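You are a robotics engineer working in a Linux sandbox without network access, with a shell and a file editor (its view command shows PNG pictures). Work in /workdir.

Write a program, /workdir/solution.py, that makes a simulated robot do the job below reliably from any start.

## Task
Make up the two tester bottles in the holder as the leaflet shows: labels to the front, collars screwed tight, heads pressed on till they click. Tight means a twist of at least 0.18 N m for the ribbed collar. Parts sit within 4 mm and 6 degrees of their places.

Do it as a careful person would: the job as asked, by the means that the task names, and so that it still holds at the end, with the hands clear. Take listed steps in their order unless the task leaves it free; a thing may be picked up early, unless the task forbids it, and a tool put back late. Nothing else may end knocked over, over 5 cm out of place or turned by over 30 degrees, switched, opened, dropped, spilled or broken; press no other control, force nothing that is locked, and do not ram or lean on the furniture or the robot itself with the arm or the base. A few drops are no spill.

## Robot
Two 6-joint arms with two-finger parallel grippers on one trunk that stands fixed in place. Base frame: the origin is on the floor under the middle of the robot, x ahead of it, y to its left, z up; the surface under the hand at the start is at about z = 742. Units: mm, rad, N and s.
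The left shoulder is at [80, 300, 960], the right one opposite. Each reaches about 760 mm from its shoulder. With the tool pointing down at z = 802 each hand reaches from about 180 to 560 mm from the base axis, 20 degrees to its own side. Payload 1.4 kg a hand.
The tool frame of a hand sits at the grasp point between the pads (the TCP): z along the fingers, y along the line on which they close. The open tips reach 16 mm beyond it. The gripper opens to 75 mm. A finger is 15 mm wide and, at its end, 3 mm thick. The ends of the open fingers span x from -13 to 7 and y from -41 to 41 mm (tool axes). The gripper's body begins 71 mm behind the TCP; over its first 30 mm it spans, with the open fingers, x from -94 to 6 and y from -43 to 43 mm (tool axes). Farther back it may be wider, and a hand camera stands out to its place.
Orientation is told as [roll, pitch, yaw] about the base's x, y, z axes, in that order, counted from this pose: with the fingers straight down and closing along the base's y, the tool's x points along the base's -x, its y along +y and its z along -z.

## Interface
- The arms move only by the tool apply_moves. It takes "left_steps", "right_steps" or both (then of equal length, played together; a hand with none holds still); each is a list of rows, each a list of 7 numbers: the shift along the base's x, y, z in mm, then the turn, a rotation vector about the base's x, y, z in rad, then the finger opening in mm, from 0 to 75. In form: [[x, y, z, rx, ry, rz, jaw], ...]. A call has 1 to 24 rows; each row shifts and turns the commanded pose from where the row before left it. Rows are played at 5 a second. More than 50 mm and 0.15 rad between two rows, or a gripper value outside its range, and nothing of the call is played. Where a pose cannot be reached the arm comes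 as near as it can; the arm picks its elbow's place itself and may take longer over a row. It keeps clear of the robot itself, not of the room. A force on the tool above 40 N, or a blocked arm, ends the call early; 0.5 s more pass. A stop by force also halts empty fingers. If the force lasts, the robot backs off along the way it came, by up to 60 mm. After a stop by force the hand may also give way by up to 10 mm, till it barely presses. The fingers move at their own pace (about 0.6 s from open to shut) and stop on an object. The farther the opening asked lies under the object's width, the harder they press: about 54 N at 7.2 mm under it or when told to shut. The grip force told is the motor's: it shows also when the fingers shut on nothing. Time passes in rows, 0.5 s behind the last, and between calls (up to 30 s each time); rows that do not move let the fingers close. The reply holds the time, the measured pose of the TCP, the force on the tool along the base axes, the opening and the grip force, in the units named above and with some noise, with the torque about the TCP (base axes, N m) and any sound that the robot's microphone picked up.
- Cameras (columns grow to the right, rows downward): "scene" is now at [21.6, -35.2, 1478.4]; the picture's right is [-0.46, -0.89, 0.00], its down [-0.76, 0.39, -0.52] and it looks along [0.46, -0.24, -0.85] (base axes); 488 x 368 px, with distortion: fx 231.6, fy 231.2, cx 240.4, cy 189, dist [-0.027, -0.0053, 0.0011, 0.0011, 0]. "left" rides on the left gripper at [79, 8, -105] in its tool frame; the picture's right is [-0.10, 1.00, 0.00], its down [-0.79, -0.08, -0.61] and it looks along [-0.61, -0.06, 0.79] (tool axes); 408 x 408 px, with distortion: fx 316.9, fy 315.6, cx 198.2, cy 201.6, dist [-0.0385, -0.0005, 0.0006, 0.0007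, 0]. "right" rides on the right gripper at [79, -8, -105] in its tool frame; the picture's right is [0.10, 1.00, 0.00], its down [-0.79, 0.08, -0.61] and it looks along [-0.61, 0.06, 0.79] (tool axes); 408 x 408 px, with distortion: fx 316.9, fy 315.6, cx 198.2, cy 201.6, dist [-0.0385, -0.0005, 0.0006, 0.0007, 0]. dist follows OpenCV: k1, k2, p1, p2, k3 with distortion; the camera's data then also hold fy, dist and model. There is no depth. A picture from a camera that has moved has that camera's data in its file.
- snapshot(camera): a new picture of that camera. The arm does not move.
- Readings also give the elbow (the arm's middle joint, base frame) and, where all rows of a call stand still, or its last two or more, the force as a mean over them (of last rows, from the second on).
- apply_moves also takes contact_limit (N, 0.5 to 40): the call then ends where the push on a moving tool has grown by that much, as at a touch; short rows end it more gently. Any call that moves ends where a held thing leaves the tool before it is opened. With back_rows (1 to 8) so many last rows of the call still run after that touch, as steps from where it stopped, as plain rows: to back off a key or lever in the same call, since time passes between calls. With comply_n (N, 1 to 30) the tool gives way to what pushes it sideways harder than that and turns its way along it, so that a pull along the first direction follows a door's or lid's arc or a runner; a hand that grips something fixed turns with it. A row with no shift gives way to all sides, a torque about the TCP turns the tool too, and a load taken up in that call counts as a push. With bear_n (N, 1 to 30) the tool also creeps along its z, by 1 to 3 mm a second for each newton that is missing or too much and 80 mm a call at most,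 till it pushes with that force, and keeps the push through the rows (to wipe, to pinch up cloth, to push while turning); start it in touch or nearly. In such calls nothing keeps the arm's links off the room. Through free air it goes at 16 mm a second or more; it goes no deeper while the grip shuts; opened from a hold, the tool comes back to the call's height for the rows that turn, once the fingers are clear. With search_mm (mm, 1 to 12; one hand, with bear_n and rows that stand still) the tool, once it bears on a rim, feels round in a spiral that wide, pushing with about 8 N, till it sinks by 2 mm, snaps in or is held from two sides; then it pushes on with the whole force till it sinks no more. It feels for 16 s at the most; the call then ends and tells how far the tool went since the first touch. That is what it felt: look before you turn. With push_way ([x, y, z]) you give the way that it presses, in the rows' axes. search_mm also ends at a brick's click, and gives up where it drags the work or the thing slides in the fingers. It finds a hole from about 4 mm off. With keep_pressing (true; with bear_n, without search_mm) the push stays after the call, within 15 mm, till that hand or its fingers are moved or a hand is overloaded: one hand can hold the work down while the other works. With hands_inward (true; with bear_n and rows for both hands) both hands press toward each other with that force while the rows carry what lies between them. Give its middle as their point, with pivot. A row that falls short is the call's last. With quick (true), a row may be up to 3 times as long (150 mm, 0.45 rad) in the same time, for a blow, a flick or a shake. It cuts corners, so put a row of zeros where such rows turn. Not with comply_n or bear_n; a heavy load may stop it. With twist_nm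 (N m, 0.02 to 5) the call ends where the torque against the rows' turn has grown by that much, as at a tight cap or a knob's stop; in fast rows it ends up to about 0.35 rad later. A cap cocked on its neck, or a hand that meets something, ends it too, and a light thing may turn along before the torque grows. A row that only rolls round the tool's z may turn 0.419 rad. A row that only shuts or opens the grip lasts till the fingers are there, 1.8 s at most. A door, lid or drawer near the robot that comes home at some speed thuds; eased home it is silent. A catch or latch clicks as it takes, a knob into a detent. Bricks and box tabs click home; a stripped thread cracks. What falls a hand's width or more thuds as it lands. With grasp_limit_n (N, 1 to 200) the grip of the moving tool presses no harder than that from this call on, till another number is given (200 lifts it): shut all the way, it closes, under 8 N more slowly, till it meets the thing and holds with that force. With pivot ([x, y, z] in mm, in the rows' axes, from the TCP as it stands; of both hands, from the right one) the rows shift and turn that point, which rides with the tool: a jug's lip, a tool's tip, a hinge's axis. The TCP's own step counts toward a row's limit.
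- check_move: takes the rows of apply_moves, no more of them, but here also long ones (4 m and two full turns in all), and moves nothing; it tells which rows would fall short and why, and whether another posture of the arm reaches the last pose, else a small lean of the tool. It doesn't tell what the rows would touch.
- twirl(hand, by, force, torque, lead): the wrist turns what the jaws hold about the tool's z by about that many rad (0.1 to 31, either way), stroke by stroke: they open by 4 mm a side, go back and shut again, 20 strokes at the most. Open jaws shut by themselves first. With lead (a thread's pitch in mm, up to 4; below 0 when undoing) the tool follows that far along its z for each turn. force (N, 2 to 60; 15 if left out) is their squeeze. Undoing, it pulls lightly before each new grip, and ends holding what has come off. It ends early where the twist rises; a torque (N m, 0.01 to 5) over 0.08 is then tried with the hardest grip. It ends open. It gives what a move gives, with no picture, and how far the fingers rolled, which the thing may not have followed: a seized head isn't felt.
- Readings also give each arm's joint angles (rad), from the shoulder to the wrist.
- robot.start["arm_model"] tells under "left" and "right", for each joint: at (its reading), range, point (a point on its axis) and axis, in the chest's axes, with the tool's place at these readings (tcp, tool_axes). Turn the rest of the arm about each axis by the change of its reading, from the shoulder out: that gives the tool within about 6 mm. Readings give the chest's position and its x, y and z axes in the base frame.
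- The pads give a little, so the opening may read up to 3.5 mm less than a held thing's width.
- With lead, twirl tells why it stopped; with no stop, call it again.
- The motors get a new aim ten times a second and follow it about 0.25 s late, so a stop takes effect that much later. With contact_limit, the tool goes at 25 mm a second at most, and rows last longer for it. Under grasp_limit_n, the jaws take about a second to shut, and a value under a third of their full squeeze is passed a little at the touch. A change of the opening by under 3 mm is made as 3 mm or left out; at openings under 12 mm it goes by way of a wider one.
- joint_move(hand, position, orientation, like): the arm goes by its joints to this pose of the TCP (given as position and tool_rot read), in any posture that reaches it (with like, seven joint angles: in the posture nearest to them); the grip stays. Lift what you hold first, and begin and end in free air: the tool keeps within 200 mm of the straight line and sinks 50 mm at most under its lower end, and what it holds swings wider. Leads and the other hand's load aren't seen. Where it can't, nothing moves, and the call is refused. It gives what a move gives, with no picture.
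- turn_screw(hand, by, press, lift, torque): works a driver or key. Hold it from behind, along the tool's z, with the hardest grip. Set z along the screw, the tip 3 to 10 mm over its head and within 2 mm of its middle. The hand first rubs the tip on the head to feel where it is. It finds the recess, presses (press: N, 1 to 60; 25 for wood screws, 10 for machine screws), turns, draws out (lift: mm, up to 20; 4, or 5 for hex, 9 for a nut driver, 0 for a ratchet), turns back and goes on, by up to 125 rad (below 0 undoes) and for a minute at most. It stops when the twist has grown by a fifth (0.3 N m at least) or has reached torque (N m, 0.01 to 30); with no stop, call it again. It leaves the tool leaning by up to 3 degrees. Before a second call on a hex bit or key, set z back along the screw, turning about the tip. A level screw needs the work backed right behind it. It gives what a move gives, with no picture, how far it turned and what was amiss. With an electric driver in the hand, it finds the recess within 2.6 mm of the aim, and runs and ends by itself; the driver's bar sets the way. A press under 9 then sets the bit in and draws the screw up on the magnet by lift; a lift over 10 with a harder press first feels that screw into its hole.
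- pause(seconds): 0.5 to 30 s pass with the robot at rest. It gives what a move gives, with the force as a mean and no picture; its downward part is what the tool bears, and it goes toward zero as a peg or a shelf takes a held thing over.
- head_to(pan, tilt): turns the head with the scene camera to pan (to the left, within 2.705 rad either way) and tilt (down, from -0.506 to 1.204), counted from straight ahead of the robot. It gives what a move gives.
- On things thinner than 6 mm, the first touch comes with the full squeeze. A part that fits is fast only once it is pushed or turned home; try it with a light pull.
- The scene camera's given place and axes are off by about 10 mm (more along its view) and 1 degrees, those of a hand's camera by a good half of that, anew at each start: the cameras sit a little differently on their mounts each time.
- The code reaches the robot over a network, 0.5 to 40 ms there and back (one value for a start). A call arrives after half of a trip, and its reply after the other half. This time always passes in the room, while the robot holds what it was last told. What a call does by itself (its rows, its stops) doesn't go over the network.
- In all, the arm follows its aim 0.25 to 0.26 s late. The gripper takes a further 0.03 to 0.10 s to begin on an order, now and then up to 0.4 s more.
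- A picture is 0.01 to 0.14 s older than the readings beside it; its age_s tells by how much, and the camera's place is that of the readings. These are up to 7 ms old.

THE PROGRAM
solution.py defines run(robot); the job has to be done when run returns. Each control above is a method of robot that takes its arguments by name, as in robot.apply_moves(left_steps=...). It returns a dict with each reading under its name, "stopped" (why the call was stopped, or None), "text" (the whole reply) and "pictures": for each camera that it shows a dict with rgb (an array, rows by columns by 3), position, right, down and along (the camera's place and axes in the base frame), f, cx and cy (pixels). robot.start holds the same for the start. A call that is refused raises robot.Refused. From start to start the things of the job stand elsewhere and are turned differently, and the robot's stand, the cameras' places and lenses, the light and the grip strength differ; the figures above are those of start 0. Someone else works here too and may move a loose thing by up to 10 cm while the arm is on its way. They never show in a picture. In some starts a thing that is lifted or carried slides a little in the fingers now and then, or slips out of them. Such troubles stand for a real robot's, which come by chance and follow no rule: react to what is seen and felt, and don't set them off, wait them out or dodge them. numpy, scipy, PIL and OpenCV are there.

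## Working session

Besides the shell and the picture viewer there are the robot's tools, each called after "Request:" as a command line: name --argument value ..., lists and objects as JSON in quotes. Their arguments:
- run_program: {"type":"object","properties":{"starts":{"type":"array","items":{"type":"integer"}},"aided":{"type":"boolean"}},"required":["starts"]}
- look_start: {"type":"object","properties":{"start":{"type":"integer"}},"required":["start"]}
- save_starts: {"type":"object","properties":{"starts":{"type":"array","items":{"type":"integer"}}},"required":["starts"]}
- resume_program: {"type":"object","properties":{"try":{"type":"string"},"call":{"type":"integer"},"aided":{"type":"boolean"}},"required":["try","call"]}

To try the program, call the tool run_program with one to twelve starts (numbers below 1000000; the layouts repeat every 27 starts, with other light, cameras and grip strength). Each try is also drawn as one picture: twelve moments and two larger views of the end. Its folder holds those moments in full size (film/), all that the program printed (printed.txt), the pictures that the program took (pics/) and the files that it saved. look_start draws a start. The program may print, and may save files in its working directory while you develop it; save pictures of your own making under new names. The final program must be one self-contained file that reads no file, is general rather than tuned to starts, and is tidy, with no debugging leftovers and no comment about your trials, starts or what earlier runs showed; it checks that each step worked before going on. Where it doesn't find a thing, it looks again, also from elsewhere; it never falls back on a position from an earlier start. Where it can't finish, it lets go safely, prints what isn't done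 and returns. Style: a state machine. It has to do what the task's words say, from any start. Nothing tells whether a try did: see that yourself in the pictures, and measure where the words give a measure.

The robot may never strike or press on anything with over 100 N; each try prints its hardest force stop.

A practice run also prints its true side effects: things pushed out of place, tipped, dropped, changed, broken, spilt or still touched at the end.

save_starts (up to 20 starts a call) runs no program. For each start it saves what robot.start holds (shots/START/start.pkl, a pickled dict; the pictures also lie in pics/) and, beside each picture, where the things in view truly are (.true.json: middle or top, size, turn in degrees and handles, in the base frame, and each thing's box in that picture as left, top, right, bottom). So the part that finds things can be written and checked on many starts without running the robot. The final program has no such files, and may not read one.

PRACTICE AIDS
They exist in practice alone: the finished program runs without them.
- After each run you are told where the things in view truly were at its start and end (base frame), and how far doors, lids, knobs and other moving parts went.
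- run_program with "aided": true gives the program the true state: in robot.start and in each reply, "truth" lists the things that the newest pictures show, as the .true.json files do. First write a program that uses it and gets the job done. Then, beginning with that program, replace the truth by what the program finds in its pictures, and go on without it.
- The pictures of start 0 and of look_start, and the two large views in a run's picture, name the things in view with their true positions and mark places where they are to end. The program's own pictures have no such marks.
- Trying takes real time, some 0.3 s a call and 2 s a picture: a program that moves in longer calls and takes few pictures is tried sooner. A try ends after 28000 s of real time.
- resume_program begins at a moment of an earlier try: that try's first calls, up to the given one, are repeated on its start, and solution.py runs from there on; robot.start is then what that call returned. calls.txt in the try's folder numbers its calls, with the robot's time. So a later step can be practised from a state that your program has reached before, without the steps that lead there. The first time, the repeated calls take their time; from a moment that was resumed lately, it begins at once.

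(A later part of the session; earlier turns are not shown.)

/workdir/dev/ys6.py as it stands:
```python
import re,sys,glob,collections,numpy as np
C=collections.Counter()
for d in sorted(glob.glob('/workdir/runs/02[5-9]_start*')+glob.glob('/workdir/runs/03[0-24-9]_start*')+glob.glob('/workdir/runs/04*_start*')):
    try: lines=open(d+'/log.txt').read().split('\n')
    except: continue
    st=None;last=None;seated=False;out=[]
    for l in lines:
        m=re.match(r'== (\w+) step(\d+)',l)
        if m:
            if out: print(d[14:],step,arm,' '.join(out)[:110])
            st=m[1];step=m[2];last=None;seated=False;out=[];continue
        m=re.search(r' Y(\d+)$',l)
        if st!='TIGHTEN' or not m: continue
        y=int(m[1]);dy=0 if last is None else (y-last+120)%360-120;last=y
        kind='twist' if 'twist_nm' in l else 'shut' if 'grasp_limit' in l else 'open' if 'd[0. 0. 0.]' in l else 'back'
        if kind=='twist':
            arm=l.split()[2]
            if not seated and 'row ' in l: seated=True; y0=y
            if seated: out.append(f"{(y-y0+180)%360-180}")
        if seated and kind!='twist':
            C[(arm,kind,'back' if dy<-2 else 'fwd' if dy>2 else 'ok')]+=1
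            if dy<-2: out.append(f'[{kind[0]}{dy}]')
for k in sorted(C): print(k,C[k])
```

Request:
run_program --starts '[56,83,84,85,86,87,88,89,90,91,92,93]' --aided true

```text
start 56: the program ran to its end; ended at 867 s after 616 calls; force stops 0; side effects: none; picture: runs/038_start56/film.png
truly, at the start (base frame, mm): green bottle middle [524.0, 74.0, 833.0], turned -97.0 degrees; green neck ring middle [427.0, 152.0, 759.0], turned -75.0 degrees; pump middle [465.0, -324.0, 858.0], turned -100.0 degrees; pink bottle middle [558.0, 203.0, 833.0], turned -174.0 degrees; pink neck ring middle [410.0, 77.0, 759.0], turned -163.0 degrees; pump middle [453.0, -393.0, 858.0], turned -100.0 degrees; ribbed collar middle [386.0, -266.0, 763.0], turned -100.0 degrees; pump head middle [375.0, -382.0, 762.0], turned 78.0 degrees; ribbed collar middle [377.0, -318.0, 763.0], turned -100.0 degrees; pump head middle [346.0, -414.0, 764.0], turned -100.0 degrees; pump board middle [412.0, -350.0, 829.0], turned -100.0 degrees; bottle holder middle [427.0, -94.0, 771.0], turned -100.0 degrees; bottle board middle [490.0, 129.0, 749.0], turned -97.0 degrees
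truly, at the end (base frame, mm): green bottle middle [440.0, -46.0, 837.0], turned -101.0 degrees; green neck ring middle [440.0, -47.0, 891.0], turned -111.0 degrees; pump middle [441.0, -46.0, 862.0], turned -68.0 degrees; pink bottle middle [422.0, -143.0, 837.0], turned -100.0 degrees; pink neck ring middle [422.0, -142.0, 891.0], turned -172.0 degrees; pump middle [423.0, -144.0, 862.0], turned -48.0 degrees; ribbed collar middle [440.0, -46.0, 912.0], turned -115.0 degrees; pump head middle [410.0, -141.0, 956.0], turned -102.0 degrees; ribbed collar middle [422.0, -143.0, 912.0], turned -88.0 degrees; pump head middle [428.0, -43.0, 956.0], turned -103.0 degrees; pump board middle [412.0, -350.0, 829.0], turned -100.0 degrees; teal t-shirt middle [591.0, -595.0, 773.0], its own corners (two of the hem, then the upper outer ends) [[650.0, -624.0, 747.0], [637.0, -533.0, 747.0], [612.0, -501.0, 746.0], [620.0, -683.0, 746.0]], the middle of its top edge [497.0, -557.0, 747.0], 20% lying open
Both testers are made up.

start 83: the program ran to its end; ended at 950 s after 660 calls; force stops 0; side effects: none; picture: runs/038_start83/film.png
truly, at the start (base frame, mm): green bottle middle [524.0, 74.0, 828.0], turned -97.0 degrees; green neck ring middle [427.0, 152.0, 754.0], turned -75.0 degrees; pump middle [465.0, -324.0, 853.0], turned -100.0 degrees; pink bottle middle [558.0, 203.0, 828.0], turned -174.0 degrees; pink neck ring middle [410.0, 77.0, 754.0], turned -163.0 degrees; pump middle [453.0, -393.0, 853.0], turned -100.0 degrees; ribbed collar middle [386.0, -266.0, 758.0], turned -100.0 degrees; pump head middle [375.0, -382.0, 757.0], turned 78.0 degrees; ribbed collar middle [377.0, -318.0, 758.0], turned -100.0 degrees; pump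 head middle [346.0, -414.0, 759.0], turned -100.0 degrees; pump board middle [412.0, -350.0, 824.0], turned -100.0 degrees; bottle holder middle [427.0, -94.0, 766.0], turned -100.0 degrees; bottle board middle [490.0, 129.0, 744.0], turned -97.0 degrees
truly, at the end (base frame, mm): green bottle middle [440.0, -45.0, 832.0], turned -100.0 degrees; green neck ring middle [439.0, -46.0, 886.0], turned -109.0 degrees; pump middle [441.0, -46.0, 857.0], turned -61.0 degrees; pink bottle middle [423.0, -144.0, 832.0], turned -102.0 degrees; pink neck ring middle [422.0, -144.0, 886.0], turned -175.0 degrees; pump middle [423.0, -144.0, 857.0], turned -47.0 degrees; ribbed collar middle [440.0, -45.0, 907.0], turned -132.0 degrees; pump head middle [411.0, -142.0, 952.0], turned -103.0 degrees; ribbed collar middle [423.0, -144.0, 907.0], turned -79.0 degrees; pump head middle [428.0, -43.0, 951.0], turned -103.0 degrees; pump board middle [412.0, -350.0, 824.0], turned -100.0 degrees
Both testers are made up.

start 84: the program ran to its end; ended at 787 s after 571 calls; force stops 0; side effects: none; picture: runs/038_start84/film.png
truly, at the start (base frame, mm): green bottle middle [513.0, 99.0, 823.0], turned -90.0 degrees; green neck ring middle [457.0, 159.0, 749.0], turned 156.0 degrees; pump middle [523.0, -308.0, 848.0], turned -90.0 degrees; pink bottle middle [513.0, 199.0, 823.0], turned -90.0 degrees; pink neck ring middle [415.0, 93.0, 749.0], turned -1.0 degrees; ribbed collar middle [435.0, -264.0, 753.0], turned -90.0 degrees; pump head middle [422.0, -366.0, 754.0], turned -90.0 degrees; ribbed collar middle [435.0, -316.0, 753.0], turned -90.0 degrees; pump head middle [421.0, -416.0, 754.0], turned -90.0 degrees; pump board middle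 [475.0, -343.0, 819.0], turned -90.0 degrees; bottle holder middle [443.0, -83.0, 761.0], turned -89.0 degrees; bottle board middle [473.0, 149.0, 739.0], turned -90.0 degrees
truly, at the end (base frame, mm): green bottle middle [446.0, -33.0, 827.0], turned -90.0 degrees; green neck ring middle [445.0, -34.0, 881.0], turned 127.0 degrees; pump middle [447.0, -33.0, 852.0], turned -51.0 degrees; pink bottle middle [449.0, -133.0, 827.0], turned -89.0 degrees; pink neck ring middle [447.0, -134.0, 881.0], turned -16.0 degrees; pump middle [449.0, -132.0, 852.0], turned -71.0 degrees; ribbed collar middle [449.0, -133.0, 902.0], turned -79.0 degrees; pump head middle [434.0, -33.0, 947.0], turned -91.0 degrees; ribbed collar middle [446.0, -33.0, 902.0], turned -130.0 degrees; pump head middle [436.0, -132.0, 947.0], turned -91.0 degrees; pump board middle [475.0, -342.0, 819.0], turned -91.0 degrees
pink ring for the pink bottle: it is not where it was
Both testers are made up.

start 85: the program ran to its end; ended at 809 s after 602 calls; force stops 0; side effects: none; picture: runs/038_start85/film.png
truly, at the start (base frame, mm): green bottle middle [517.0, 233.0, 826.0], turned -98.0 degrees; pump middle [508.0, -159.0, 851.0], turned -92.0 degrees; pink bottle middle [504.0, 359.0, 826.0], turned -87.0 degrees; pink neck ring middle [447.0, 383.0, 752.0], turned -13.0 degrees; pump middle [505.0, -229.0, 851.0], turned -92.0 degrees; ribbed collar middle [441.0, -89.0, 756.0], turned -141.0 degrees; pump head middle [405.0, -214.0, 757.0], turned -92.0 degrees; ribbed collar middle [420.0, -165.0, 756.0], turned -92.0 degrees; pump head middle [403.0, -264.0, 757.0], turned -92.0 degrees; bottle holder middle [438.0, 63.0, 764.0], turned -92.0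 degrees; bottle board middle [467.0, 307.0, 742.0], turned -87.0 degrees; pump board middle [459.0, -192.0, 822.0], turned -92.0 degrees
truly, at the end (base frame, mm): green bottle middle [444.0, 113.0, 830.0], turned -92.0 degrees; green neck ring middle [443.0, 112.0, 884.0], turned -54.0 degrees; pump middle [445.0, 113.0, 855.0], turned -13.0 degrees; pink bottle middle [440.0, 13.0, 830.0], turned -92.0 degrees; pink neck ring middle [440.0, 14.0, 884.0], turned -98.0 degrees; pump middle [441.0, 13.0, 855.0], turned -60.0 degrees; ribbed collar middle [444.0, 113.0, 905.0], turned -145.0 degrees; pump head middle [432.0, 114.0, 950.0], turned -94.0 degrees; ribbed collar middle [440.0, 13.0, 905.0], turned -79.0 degrees; pump head middle [428.0, 14.0, 950.0], turned -95.0 degrees; bottle board middle [467.0, 307.0, 742.0], turned -87.0 degrees
Both testers are made up.

start 86: the program ran to its end; ended at 726 s after 519 calls; force stops 0; side effects: none; picture: runs/038_start86/film.png
truly, at the start (base frame, mm): green bottle middle [518.0, 7.0, 822.0], turned -99.0 degrees; green neck ring middle [589.0, 35.0, 740.0], turned 28.0 degrees; pump middle [464.0, -405.0, 847.0], turned -99.0 degrees; pink bottle middle [533.0, 106.0, 822.0], turned -99.0 degrees; pink neck ring middle [405.0, 110.0, 746.0], turned 148.0 degrees; pump middle [453.0, -474.0, 847.0], turned -99.0 degrees; ribbed collar middle [383.0, -349.0, 752.0], turned -99.0 degrees; pump head middle [355.0, -448.0, 753.0], turned -99.0 degrees; ribbed collar middle [376.0, -400.0, 752.0], turned -99.0 degrees; pump head middle [348.0, -497.0, 753.0], turned -99.0 degrees; pump board middle [411.0, -432.0, 818.0], turned -99.0 degrees; bottle board middle [486.0,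 62.0, 738.0], turned -99.0 degrees
truly, at the end (base frame, mm): green bottle middle [432.0, -127.0, 826.0], turned -99.0 degrees; green neck ring middle [431.0, -127.0, 880.0], turned -15.0 degrees; pump middle [433.0, -127.0, 851.0], turned -59.0 degrees; pink bottle middle [417.0, -225.0, 826.0], turned -99.0 degrees; pink neck ring middle [417.0, -225.0, 880.0], turned 81.0 degrees; pump middle [418.0, -225.0, 851.0], turned -49.0 degrees; ribbed collar middle [432.0, -127.0, 901.0], turned -44.0 degrees; pump head middle [420.0, -125.0, 945.0], turned -101.0 degrees; ribbed collar middle [417.0, -225.0, 901.0], turned -40.0 degrees; pump head middle [405.0, -222.0, 945.0], turned -101.0 degrees; pump board middle [411.0, -432.0, 818.0], turned -99.0 degrees
Both testers are made up.

start 87: the program ran to its end; ended at 736 s after 553 calls; force stops 0; side effects: none; picture: runs/038_start87/film.png
truly, at the start (base frame, mm): green bottle middle [579.0, 113.0, 819.0], turned -106.0 degrees; green neck ring middle [490.0, 258.0, 743.0], turned 74.0 degrees; pump middle [502.0, -284.0, 844.0], turned -104.0 degrees; pink bottle middle [606.0, 209.0, 819.0], turned -106.0 degrees; pink neck ring middle [546.0, 184.0, 745.0], turned -108.0 degrees; pump middle [485.0, -352.0, 844.0], turned -104.0 degrees; ribbed collar middle [415.0, -222.0, 749.0], turned 71.0 degrees; pump head middle [389.0, -317.0, 750.0], turned -104.0 degrees; ribbed collar middle [414.0, -271.0, 749.0], turned -104.0 degrees; pump head middle [377.0, -365.0, 750.0], turned -104.0 degrees; pump board middle [447.0, -306.0, 815.0], turned -104.0 degrees
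truly, at the end (base frame, mm): green bottle middle [495.0, -4.0, 823.0], turned -104.0 degrees; green neck ring middle [495.0, -4.0, 877.0], turned 23.0 degrees; pump middle [496.0, -4.0, 848.0], turned -65.0 degrees; pink bottle middle [471.0, -101.0, 823.0], turned -104.0 degrees; pink neck ring middle [470.0, -101.0, 877.0], turned -124.0 degrees; pump middle [472.0, -102.0, 848.0], turned -78.0 degrees; ribbed collar middle [495.0, -4.0, 898.0], turned 67.0 degrees; pump head middle [484.0, 0.0, 942.0], turned -106.0 degrees; ribbed collar middle [471.0, -101.0, 898.0], turned -136.0 degrees; pump head middle [459.0, -98.0, 942.0], turned -106.0 degrees; pump board middle [447.0, -306.0, 815.0], turned -104.0 degrees
Both testers are made up.

start 88: the program ran to its end; ended at 762 s after 540 calls; force stops 0; side effects: none; picture: runs/038_start88/film.png
truly, at the start (base frame, mm): green bottle middle [517.0, -28.0, 828.0], turned -110.0 degrees; green neck ring middle [439.0, 117.0, 753.0], turned 18.0 degrees; pump middle [421.0, -430.0, 853.0], turned -104.0 degrees; pink bottle middle [552.0, 66.0, 828.0], turned -110.0 degrees; pink neck ring middle [441.0, -22.0, 754.0], turned -74.0 degrees; pump middle [404.0, -498.0, 853.0], turned -104.0 degrees; ribbed collar middle [346.0, -367.0, 758.0], turned -104.0 degrees; pump head middle [322.0, -468.0, 759.0], turned -83.0 degrees; ribbed collar middle [334.0, -417.0, 758.0], turned -104.0 degrees; pump head middle [297.0, -511.0, 759.0], turned -104.0 degrees; pump board middle [366.0, -452.0, 824.0], turned -104.0 degrees; bottle holder middle [398.0, -197.0, 766.0], turned -104.0 degrees; bottle board middle [497.0, 33.0, 744.0], turned -110.0 degrees
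truly, at the end (base frame, mm): green bottle middle [415.0, -150.0, 832.0], turned -104.0 degrees; green neck ring middle [414.0, -150.0, 886.0], turned -88.0 degrees; pump middle [416.0, -150.0, 857.0], turned -75.0 degrees; pink bottle middle [391.0, -246.0, 832.0], turned -104.0 degrees; pink neck ring middle [390.0, -246.0, 886.0], turned -96.0 degrees; pump middle [391.0, -246.0, 857.0], turned -74.0 degrees; ribbed collar middle [415.0, -150.0, 907.0], turned -48.0 degrees; pump head middle [403.0, -147.0, 951.0], turned -105.0 degrees; ribbed collar middle [391.0, -246.0, 907.0], turned -45.0 degrees; pump head middle [378.0, -242.0, 951.0], turned -107.0 degrees; pump board middle [366.0, -452.0, 824.0], turned -104.0 degrees
pink bottle for the holder: it is not where it was
Both testers are made up.

start 89: the program ran to its end; ended at 948 s after 699 calls; force stops 0; side effects: none; picture: runs/038_start89/film.png
truly, at the start (base frame, mm): green bottle middle [541.0, 99.0, 829.0], turned -76.0 degrees; green neck ring middle [408.0, 175.0, 755.0], turned -86.0 degrees; pump middle [520.0, -314.0, 854.0], turned -94.0 degrees; pink bottle middle [531.0, 203.0, 829.0], turned -92.0 degrees; pink neck ring middle [403.0, 103.0, 754.0], turned 174.0 degrees; pump middle [516.0, -384.0, 854.0], turned -94.0 degrees; ribbed collar middle [450.0, -264.0, 759.0], turned 24.0 degrees; pump head middle [416.0, -366.0, 760.0], turned -94.0 degrees; ribbed collar middle [432.0, -317.0, 759.0], turned -94.0 degrees; pump head middle [412.0, -416.0, 760.0], turned -94.0 degrees; pump board middle [470.0, -346.0, 825.0], turned -94.0 degrees; bottle holder middle [451.0, -89.0, 767.0], turned -92.0 degrees; bottle board middle [490.0, 155.0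, 745.0], turned -92.0 degrees
truly, at the end (base frame, mm): green bottle middle [457.0, -40.0, 833.0], turned -92.0 degrees; green neck ring middle [456.0, -40.0, 887.0], turned -77.0 degrees; pump middle [458.0, -40.0, 858.0], turned -56.0 degrees; pink bottle middle [453.0, -139.0, 833.0], turned -92.0 degrees; pink neck ring middle [453.0, -139.0, 887.0], turned 149.0 degrees; pump middle [454.0, -139.0, 858.0], turned -42.0 degrees; ribbed collar middle [453.0, -139.0, 908.0], turned -1.0 degrees; pump head middle [445.0, -39.0, 952.0], turned -94.0 degrees; ribbed collar middle [457.0, -40.0, 908.0], turned -152.0 degrees; pump head middle [440.0, -139.0, 953.0], turned -94.0 degrees; pump board middle [470.0, -346.0, 825.0], turned -94.0 degrees
Both testers are made up.

start 90: the program ran to its end; ended at 835 s after 595 calls; force stops 0; side effects: none; picture: runs/038_start90/film.png
truly, at the start (base frame, mm): green bottle middle [527.0, 227.0, 831.0], turned 18.0 degrees; green neck ring middle [493.0, 358.0, 757.0], turned -84.0 degrees; pump middle [537.0, -184.0, 855.0], turned -92.0 degrees; pink bottle middle [551.0, 331.0, 831.0], turned -92.0 degrees; pink neck ring middle [616.0, 202.0, 749.0], turned -133.0 degrees; pump middle [534.0, -254.0, 855.0], turned -92.0 degrees; ribbed collar middle [471.0, -129.0, 761.0], turned -159.0 degrees; pump head middle [434.0, -238.0, 762.0], turned -92.0 degrees; ribbed collar middle [449.0, -189.0, 761.0], turned -92.0 degrees; pump head middle [432.0, -288.0, 762.0], turned -92.0 degrees; pump board middle [488.0, -217.0, 827.0], turned -92.0 degrees; teal t-shirt middle [699.0, -435.0, 770.0], its own corners (two of the hem, then the upper outer ends) [[761.0, -455.0, 744.0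], [736.0, -367.0, 744.0], [707.0, -339.0, 744.0], [739.0, -519.0, 744.0]], the middle of its top edge [600.0, -409.0, 744.0], 20% lying open; bottle holder middle [468.0, 39.0, 769.0], turned -92.0 degrees; bottle board middle [509.0, 283.0, 747.0], turned -92.0 degrees
truly, at the end (base frame, mm): green bottle middle [475.0, 89.0, 835.0], turned -92.0 degrees; green neck ring middle [474.0, 88.0, 889.0], turned -119.0 degrees; pump middle [475.0, 89.0, 859.0], turned -58.0 degrees; pink bottle middle [471.0, -11.0, 835.0], turned -92.0 degrees; pink neck ring middle [470.0, -11.0, 889.0], turned -165.0 degrees; pump middle [471.0, -10.0, 859.0], turned -63.0 degrees; ribbed collar middle [475.0, 89.0, 910.0], turned -177.0 degrees; pump head middle [462.0, 90.0, 954.0], turned -96.0 degrees; ribbed collar middle [471.0, -11.0, 910.0], turned -113.0 degrees; pump head middle [458.0, -10.0, 954.0], turned -95.0 degrees
green bottle for the holder: it is not where it was
Both testers are made up.

start 91: the program ran to its end; ended at 849 s after 629 calls; force stops 0; side effects: none; picture: runs/038_start91/film.png
truly, at the start (base frame, mm): green bottle middle [418.0, 378.0, 823.0], turned -79.0 degrees; green neck ring middle [336.0, 457.0, 749.0], turned -106.0 degrees; pump middle [548.0, -13.0, 848.0], turned -75.0 degrees; pink bottle middle [413.0, 470.0, 823.0], turned -162.0 degrees; pump middle [566.0, -80.0, 848.0], turned -75.0 degrees; ribbed collar middle [452.0, 6.0, 753.0], turned -75.0 degrees; pump head middle [465.0, -95.0, 754.0], turned -75.0 degrees; ribbed collar middle [465.0, -44.0, 753.0], turned -75.0 degrees; pump head middle [478.0, -144.0, 754.0], turned -75.0 degrees; pump board middle [510.0, -59.0, 819.0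], turned -75.0 degrees; bottle holder middle [416.0, 180.0, 761.0], turned -75.0 degrees; bottle board middle [369.0, 420.0, 739.0], turned -79.0 degrees; teal t-shirt middle [776.0, -205.0, 763.0], its own corners (two of the hem, then the upper outer ends) [[842.0, -206.0, 737.0], [792.0, -129.0, 737.0], [756.0, -111.0, 736.0], [840.0, -273.0, 736.0]], the middle of its top edge [675.0, -210.0, 737.0], 20% lying open
truly, at the end (base frame, mm): green bottle middle [408.0, 229.0, 827.0], turned -75.0 degrees; green neck ring middle [408.0, 230.0, 881.0], turned -140.0 degrees; pump middle [408.0, 229.0, 852.0], turned -44.0 degrees; pink bottle middle [433.0, 132.0, 827.0], turned -75.0 degrees; pink neck ring middle [433.0, 131.0, 881.0], turned -176.0 degrees; pump middle [434.0, 133.0, 852.0], turned -50.0 degrees; ribbed collar middle [433.0, 132.0, 902.0], turned -108.0 degrees; pump head middle [396.0, 226.0, 946.0], turned -76.0 degrees; ribbed collar middle [408.0, 229.0, 902.0], turned -49.0 degrees; pump head middle [421.0, 130.0, 946.0], turned -77.0 degrees; bottle board middle [369.0, 420.0, 739.0], turned -79.0 degrees; orange towel middle [528.0, 680.0, 762.0], its own corners [[604.0, 578.0, 737.0], [483.0, 677.0, 739.0], [558.0, 730.0, 772.0], [582.0, 614.0, 778.0]], 17% lying open
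collar for the green bottle: it is not where it was
Both testers are made up.

start 92: the program ran to its end; ended at 866 s after 630 calls; force stops 0; side effects: none; picture: runs/038_start92/film.png
truly, at the start (base frame, mm): green bottle middle [486.0, 157.0, 836.0], turned 48.0 degrees; pump middle [555.0, -241.0, 861.0], turned -84.0 degrees; pink bottle middle [473.0, 233.0, 836.0], turned -21.0 degrees; pink neck ring middle [392.0, 145.0, 762.0], turned -30.0 degrees; pump middle [562.0, -310.0, 861.0], turned -84.0 degrees; ribbed collar middle [463.0, -207.0, 766.0], turned -84.0 degrees; pump head middle [461.0, -310.0, 767.0], turned -84.0 degrees; ribbed collar middle [469.0, -259.0, 766.0], turned -84.0 degrees; pump head middle [505.0, -354.0, 767.0], turned 61.0 degrees; bottle board middle [450.0, 231.0, 752.0], turned -84.0 degrees; pump board middle [511.0, -280.0, 832.0], turned -84.0 degrees; orange towel middle [644.0, 447.0, 774.0], its own corners [[703.0, 333.0, 749.0], [599.0, 451.0, 751.0], [681.0, 491.0, 785.0], [687.0, 373.0, 790.0]], 17% lying open
truly, at the end (base frame, mm): green bottle middle [455.0, 20.0, 840.0], turned -84.0 degrees; green neck ring middle [454.0, 19.0, 894.0], turned -42.0 degrees; pump middle [455.0, 20.0, 865.0], turned -53.0 degrees; pink bottle middle [465.0, -79.0, 840.0], turned -86.0 degrees; pink neck ring middle [466.0, -79.0, 894.0], turned -49.0 degrees; pump middle [466.0, -79.0, 865.0], turned -43.0 degrees; ribbed collar middle [455.0, 20.0, 915.0], turned -104.0 degrees; pump head middle [442.0, 19.0, 959.0], turned -86.0 degrees; ribbed collar middle [465.0, -79.0, 915.0], turned -22.0 degrees; pump head middle [453.0, -80.0, 959.0], turned -87.0 degrees
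Both testers are made up.

start 93: the program ran to its end; ended at 850 s after 649 calls; force stops 0; side effects: none; picture: runs/038_start93/film.png
truly, at the start (base frame, mm): green bottle middle [489.0, 329.0, 821.0], turned -88.0 degrees; green neck ring middle [357.0, 357.0, 744.0], turned 15.0 degrees; pump middle [559.0, -69.0, 846.0], turned -73.0 degrees; pink bottle middle [499.0, 462.0, 821.0], turned -95.0 degrees; pink neck ring middle [434.0, 357.0, 747.0], turned -95.0 degrees; pump middle [579.0, -136.0, 846.0], turned -73.0 degrees; ribbed collar middle [478.0, -40.0, 751.0], turned 88.0 degrees; pump head middle [479.0, -155.0, 752.0], turned -73.0 degrees; ribbed collar middle [477.0, -103.0, 751.0], turned -73.0 degrees; pump head middle [494.0, -203.0, 752.0], turned -73.0 degrees; bottle board middle [448.0, 378.0, 737.0], turned -88.0 degrees
truly, at the end (base frame, mm): green bottle middle [447.0, 180.0, 825.0], turned -79.0 degrees; green neck ring middle [445.0, 180.0, 879.0], turned -4.0 degrees; pump middle [447.0, 180.0, 850.0], turned -41.0 degrees; pink bottle middle [465.0, 82.0, 825.0], turned -79.0 degrees; pink neck ring middle [464.0, 82.0, 879.0], turned -134.0 degrees; pump middle [466.0, 83.0, 850.0], turned -30.0 degrees; ribbed collar middle [447.0, 180.0, 900.0], turned 54.0 degrees; pump head middle [434.0, 178.0, 944.0], turned -81.0 degrees; ribbed collar middle [465.0, 82.0, 900.0], turned -61.0 degrees; pump head middle [453.0, 81.0, 944.0], turned -82.0 degrees; bottle board middle [448.0, 378.0, 737.0], turned -88.0 degrees
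Both testers are made up.
```

```bash
cd /workdir && for d in runs/038_start*; do echo "$d $(tail -1 $d/log.txt)"; grep -n -E '^!!|^==' $d/log.txt | awk '/!!/{print "    " prev " | " $0} {if(!/!!/)prev=$0}' | cut -c1-170; grep -c -E '^== (SET_ASIDE|RAKE|HAND_OVER)' $d/log.txt | sed 's/^/    extra: /' | grep -v ': 0'; done; cat dev/ys7.py | head -30
```

```text
runs/038_start56 end calls616 pics224 cpu108
    extra: 2
runs/038_start83 end calls660 pics226 cpu109
    extra: 2
runs/038_start84 end calls571 pics215 cpu100
    204:== PICK step3 pink ring call144 cpu39 | 211:!! Trouble it is not where it was
runs/038_start85 end calls602 pics210 cpu92
runs/038_start86 end calls519 pics208 cpu89
runs/038_start87 end calls553 pics208 cpu88
runs/038_start88 end calls540 pics212 cpu106
    102:== PICK step1 pink bottle call71 cpu28 | 108:!! Trouble it is not where it was
runs/038_start89 end calls699 pics220 cpu100
runs/038_start90 end calls595 pics220 cpu114
    55:== PICK step0 green bottle call37 cpu23 | 60:!! Trouble it is not where it was
runs/038_start91 end calls629 pics231 cpu103
    448:== PICK step6 collar call316 cpu59 | 455:!! Trouble it is not where it was
runs/038_start92 end calls630 pics237 cpu117
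    extra: 1
runs/038_start93 end calls649 pics230 cpu99
import glob,re,sys,numpy as np,collections
C=collections.Counter(); ev=[]
for d in sorted(glob.glob('/workdir/runs/0*_start*')):
    r=d.split('/')[-1].replace('_start','_')
    if int(r[:3])<int(sys.argv[1]): continue
    prev=None
    try: f=open(d+'/log.txt')
    except: continue
    for l in f:
        if l.startswith('=='): prev=None; tight=False; continue
        m=re.match(r"   c(\d+) t\d+ (\w) n(\d+) d\[(.*?)\] r\[(.*?)\] j(\d+) (.*?)-> \[(.*?)\] F\[(.*?)\] M\[(.*?)\] g(\S+)/.* Y(\d+)",l)
        if not m: continue
        kind='shut' if 'grasp' in m[7] else 'twist' if 'twist' in m[7] else 'open' if not np.any(np.array(m[4].split(),float)) and not np.any(np.array(m[5].split(),float)) else 'move'
        p=np.array(m[8].split(),float); y=int(m[12])
        if prev and prev[0]==m[2]:
            dy=(y-prev[2]+180)%360-180; dp=np.linalg.norm(p-prev[1]-np.array(m[4].split(),float)*(kind=='move'))
            C[kind,tight,'n']+=1
            if dy<-3: C[kind,tight,'back']+=1
            if kind in('shut','open') and dp>2.5 or dy<-12: ev.append(f'{r} c{m[1]} {kind} t{int(tight)} dy{dy} dp{dp:.1f} g{m[11]}')
        if 'torque grew' in l: tight=True
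        prev=(m[2],p,y)
print(sorted(C.items())); print(len(ev)); print('; '.join(ev[-60:]))
```

```bash
cd /workdir && python3 dev/ys7.py 38; python3 dev/ys6.py 38 2>&1 | tail -8 | cut -c1-300; for d in runs/038_start*; do echo -n "$(grep -c heard $d/log.txt) "; done; echo; grep -h -o "'heard.*" runs/038_start*/log.txt | sort | uniq -c; grep -n -E '^==' runs/038_start89/log.txt | awk '{print $2,$3,$(NF-1)}' | tr '\n' ';' | cut -c1-2500
```

```text
[(('move', False, 'n'), 177), (('move', True, 'n'), 215), (('open', False, 'n'), 145), (('open', True, 'back'), 15), (('open', True, 'n'), 215), (('shut', False, 'back'), 1), (('shut', False, 'n'), 169), (('shut', True, 'back'), 19), (('shut', True, 'n'), 191), (('twist', False, 'n'), 169), (('twist', True, 'n'), 192)]
15
038_56 c462 shut t1 dy-16 dp0.8 g30.8; 038_83 c334 open t1 dy-14 dp0.5 g48.1; 038_83 c340 shut t1 dy-6 dp2.5 g31.0; 038_83 c488 open t1 dy-19 dp0.7 g48.2; 038_85 c381 open t1 dy-25 dp0.7 g48.0; 038_85 c397 open t1 dy-36 dp0.4 g48.0; 038_89 c360 open t0 dy0 dp3.4 g48.3; 038_89 c542 open t1 dy-22 dp0.5 g48.6; 038_90 c364 shut t1 dy-25 dp1.9 g30.3; 038_90 c366 open t1 dy-18 dp0.5 g48.3; 038_90 c481 open t1 dy1 dp2.7 g48.0; 038_91 c437 shut t1 dy-19 dp1.2 g30.4; 038_92 c388 open t1 dy-22 dp0.1 g48.0; 038_93 c551 shut t1 dy-20 dp1.2 g29.8; 038_93 c553 open t1 dy-16 dp1.0 g47.7
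('l', 'shut', 'ok') 419
('r', 'back', 'fwd') 3
('r', 'back', 'ok') 601
('r', 'open', 'back') 41
('r', 'open', 'ok') 588
('r', 'shut', 'back') 79
('r', 'shut', 'fwd') 1
('r', 'shut', 'ok') 504
2 2 2 2 2 2 2 2 2 2 2 2 
     24 'heard': 'snap'}
SURVEY step0 call0;INSPECT step0 call12;CHOOSE step0 call36;PICK step0 call37;CHOOSE step0 call46;CARRY step0 call47;INSERT step0 call52;RELEASE step0 call75;CHECK step0 call77;CHOOSE step0 call80;PICK step1 call81;CHOOSE step1 call91;CARRY step1 call92;INSERT step1 call97;RELEASE step1 call117;CHECK step1 call119;CHOOSE step1 call122;PICK step2 call123;CHOOSE step2 call136;CARRY step2 call137;INSERT step2 call143;RELEASE step2 call152;CHECK step2 call154;CHOOSE step2 call156;PICK step3 call157;CHOOSE step3 call169;CARRY step3 call170;INSERT step3 call175;RELEASE step3 call185;CHECK step3 call187;CHOOSE step3 call189;PICK step4 call190;CHOOSE step4 call203;CARRY step4 call204;INSERT step4 call209;RELEASE step4 call227;CHECK step4 call229;CHOOSE step4 call231;PICK step5 call232;CHOOSE step5 call241;CARRY step5 call242;INSERT step5 call247;RELEASE step5 call280;CHECK step5 call282;CHOOSE step5 call284;PICK step6 call285;CHOOSE step6 call295;CARRY step6 call296;INSERT step6 call301;RELEASE step6 call326;CHECK step6 call328;CHOOSE step6 call330;TIGHTEN step6 call331;CHOOSE step6 call426;PICK step7 call427;CHOOSE step7 call436;CARRY step7 call437;INSERT step7 call443;RELEASE step7 call497;CHECK step7 call499;CHOOSE step7 call501;TIGHTEN step7 call502;CHOOSE step7 call625;PICK step8 call626;CHOOSE step8 call638;CARRY step8 call639;PRESS step8 call644;RELEASE step8 call658;CHECK step8 call660;CHOOSE step8 call662;PICK step9 call663;CHOOSE step9 call675;CARRY step9 call676;PRESS step9 call681;RELEASE step9 call692;CHECK step9 call694;CHOOSE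 step9 call696;FINISH step9 call696;
```

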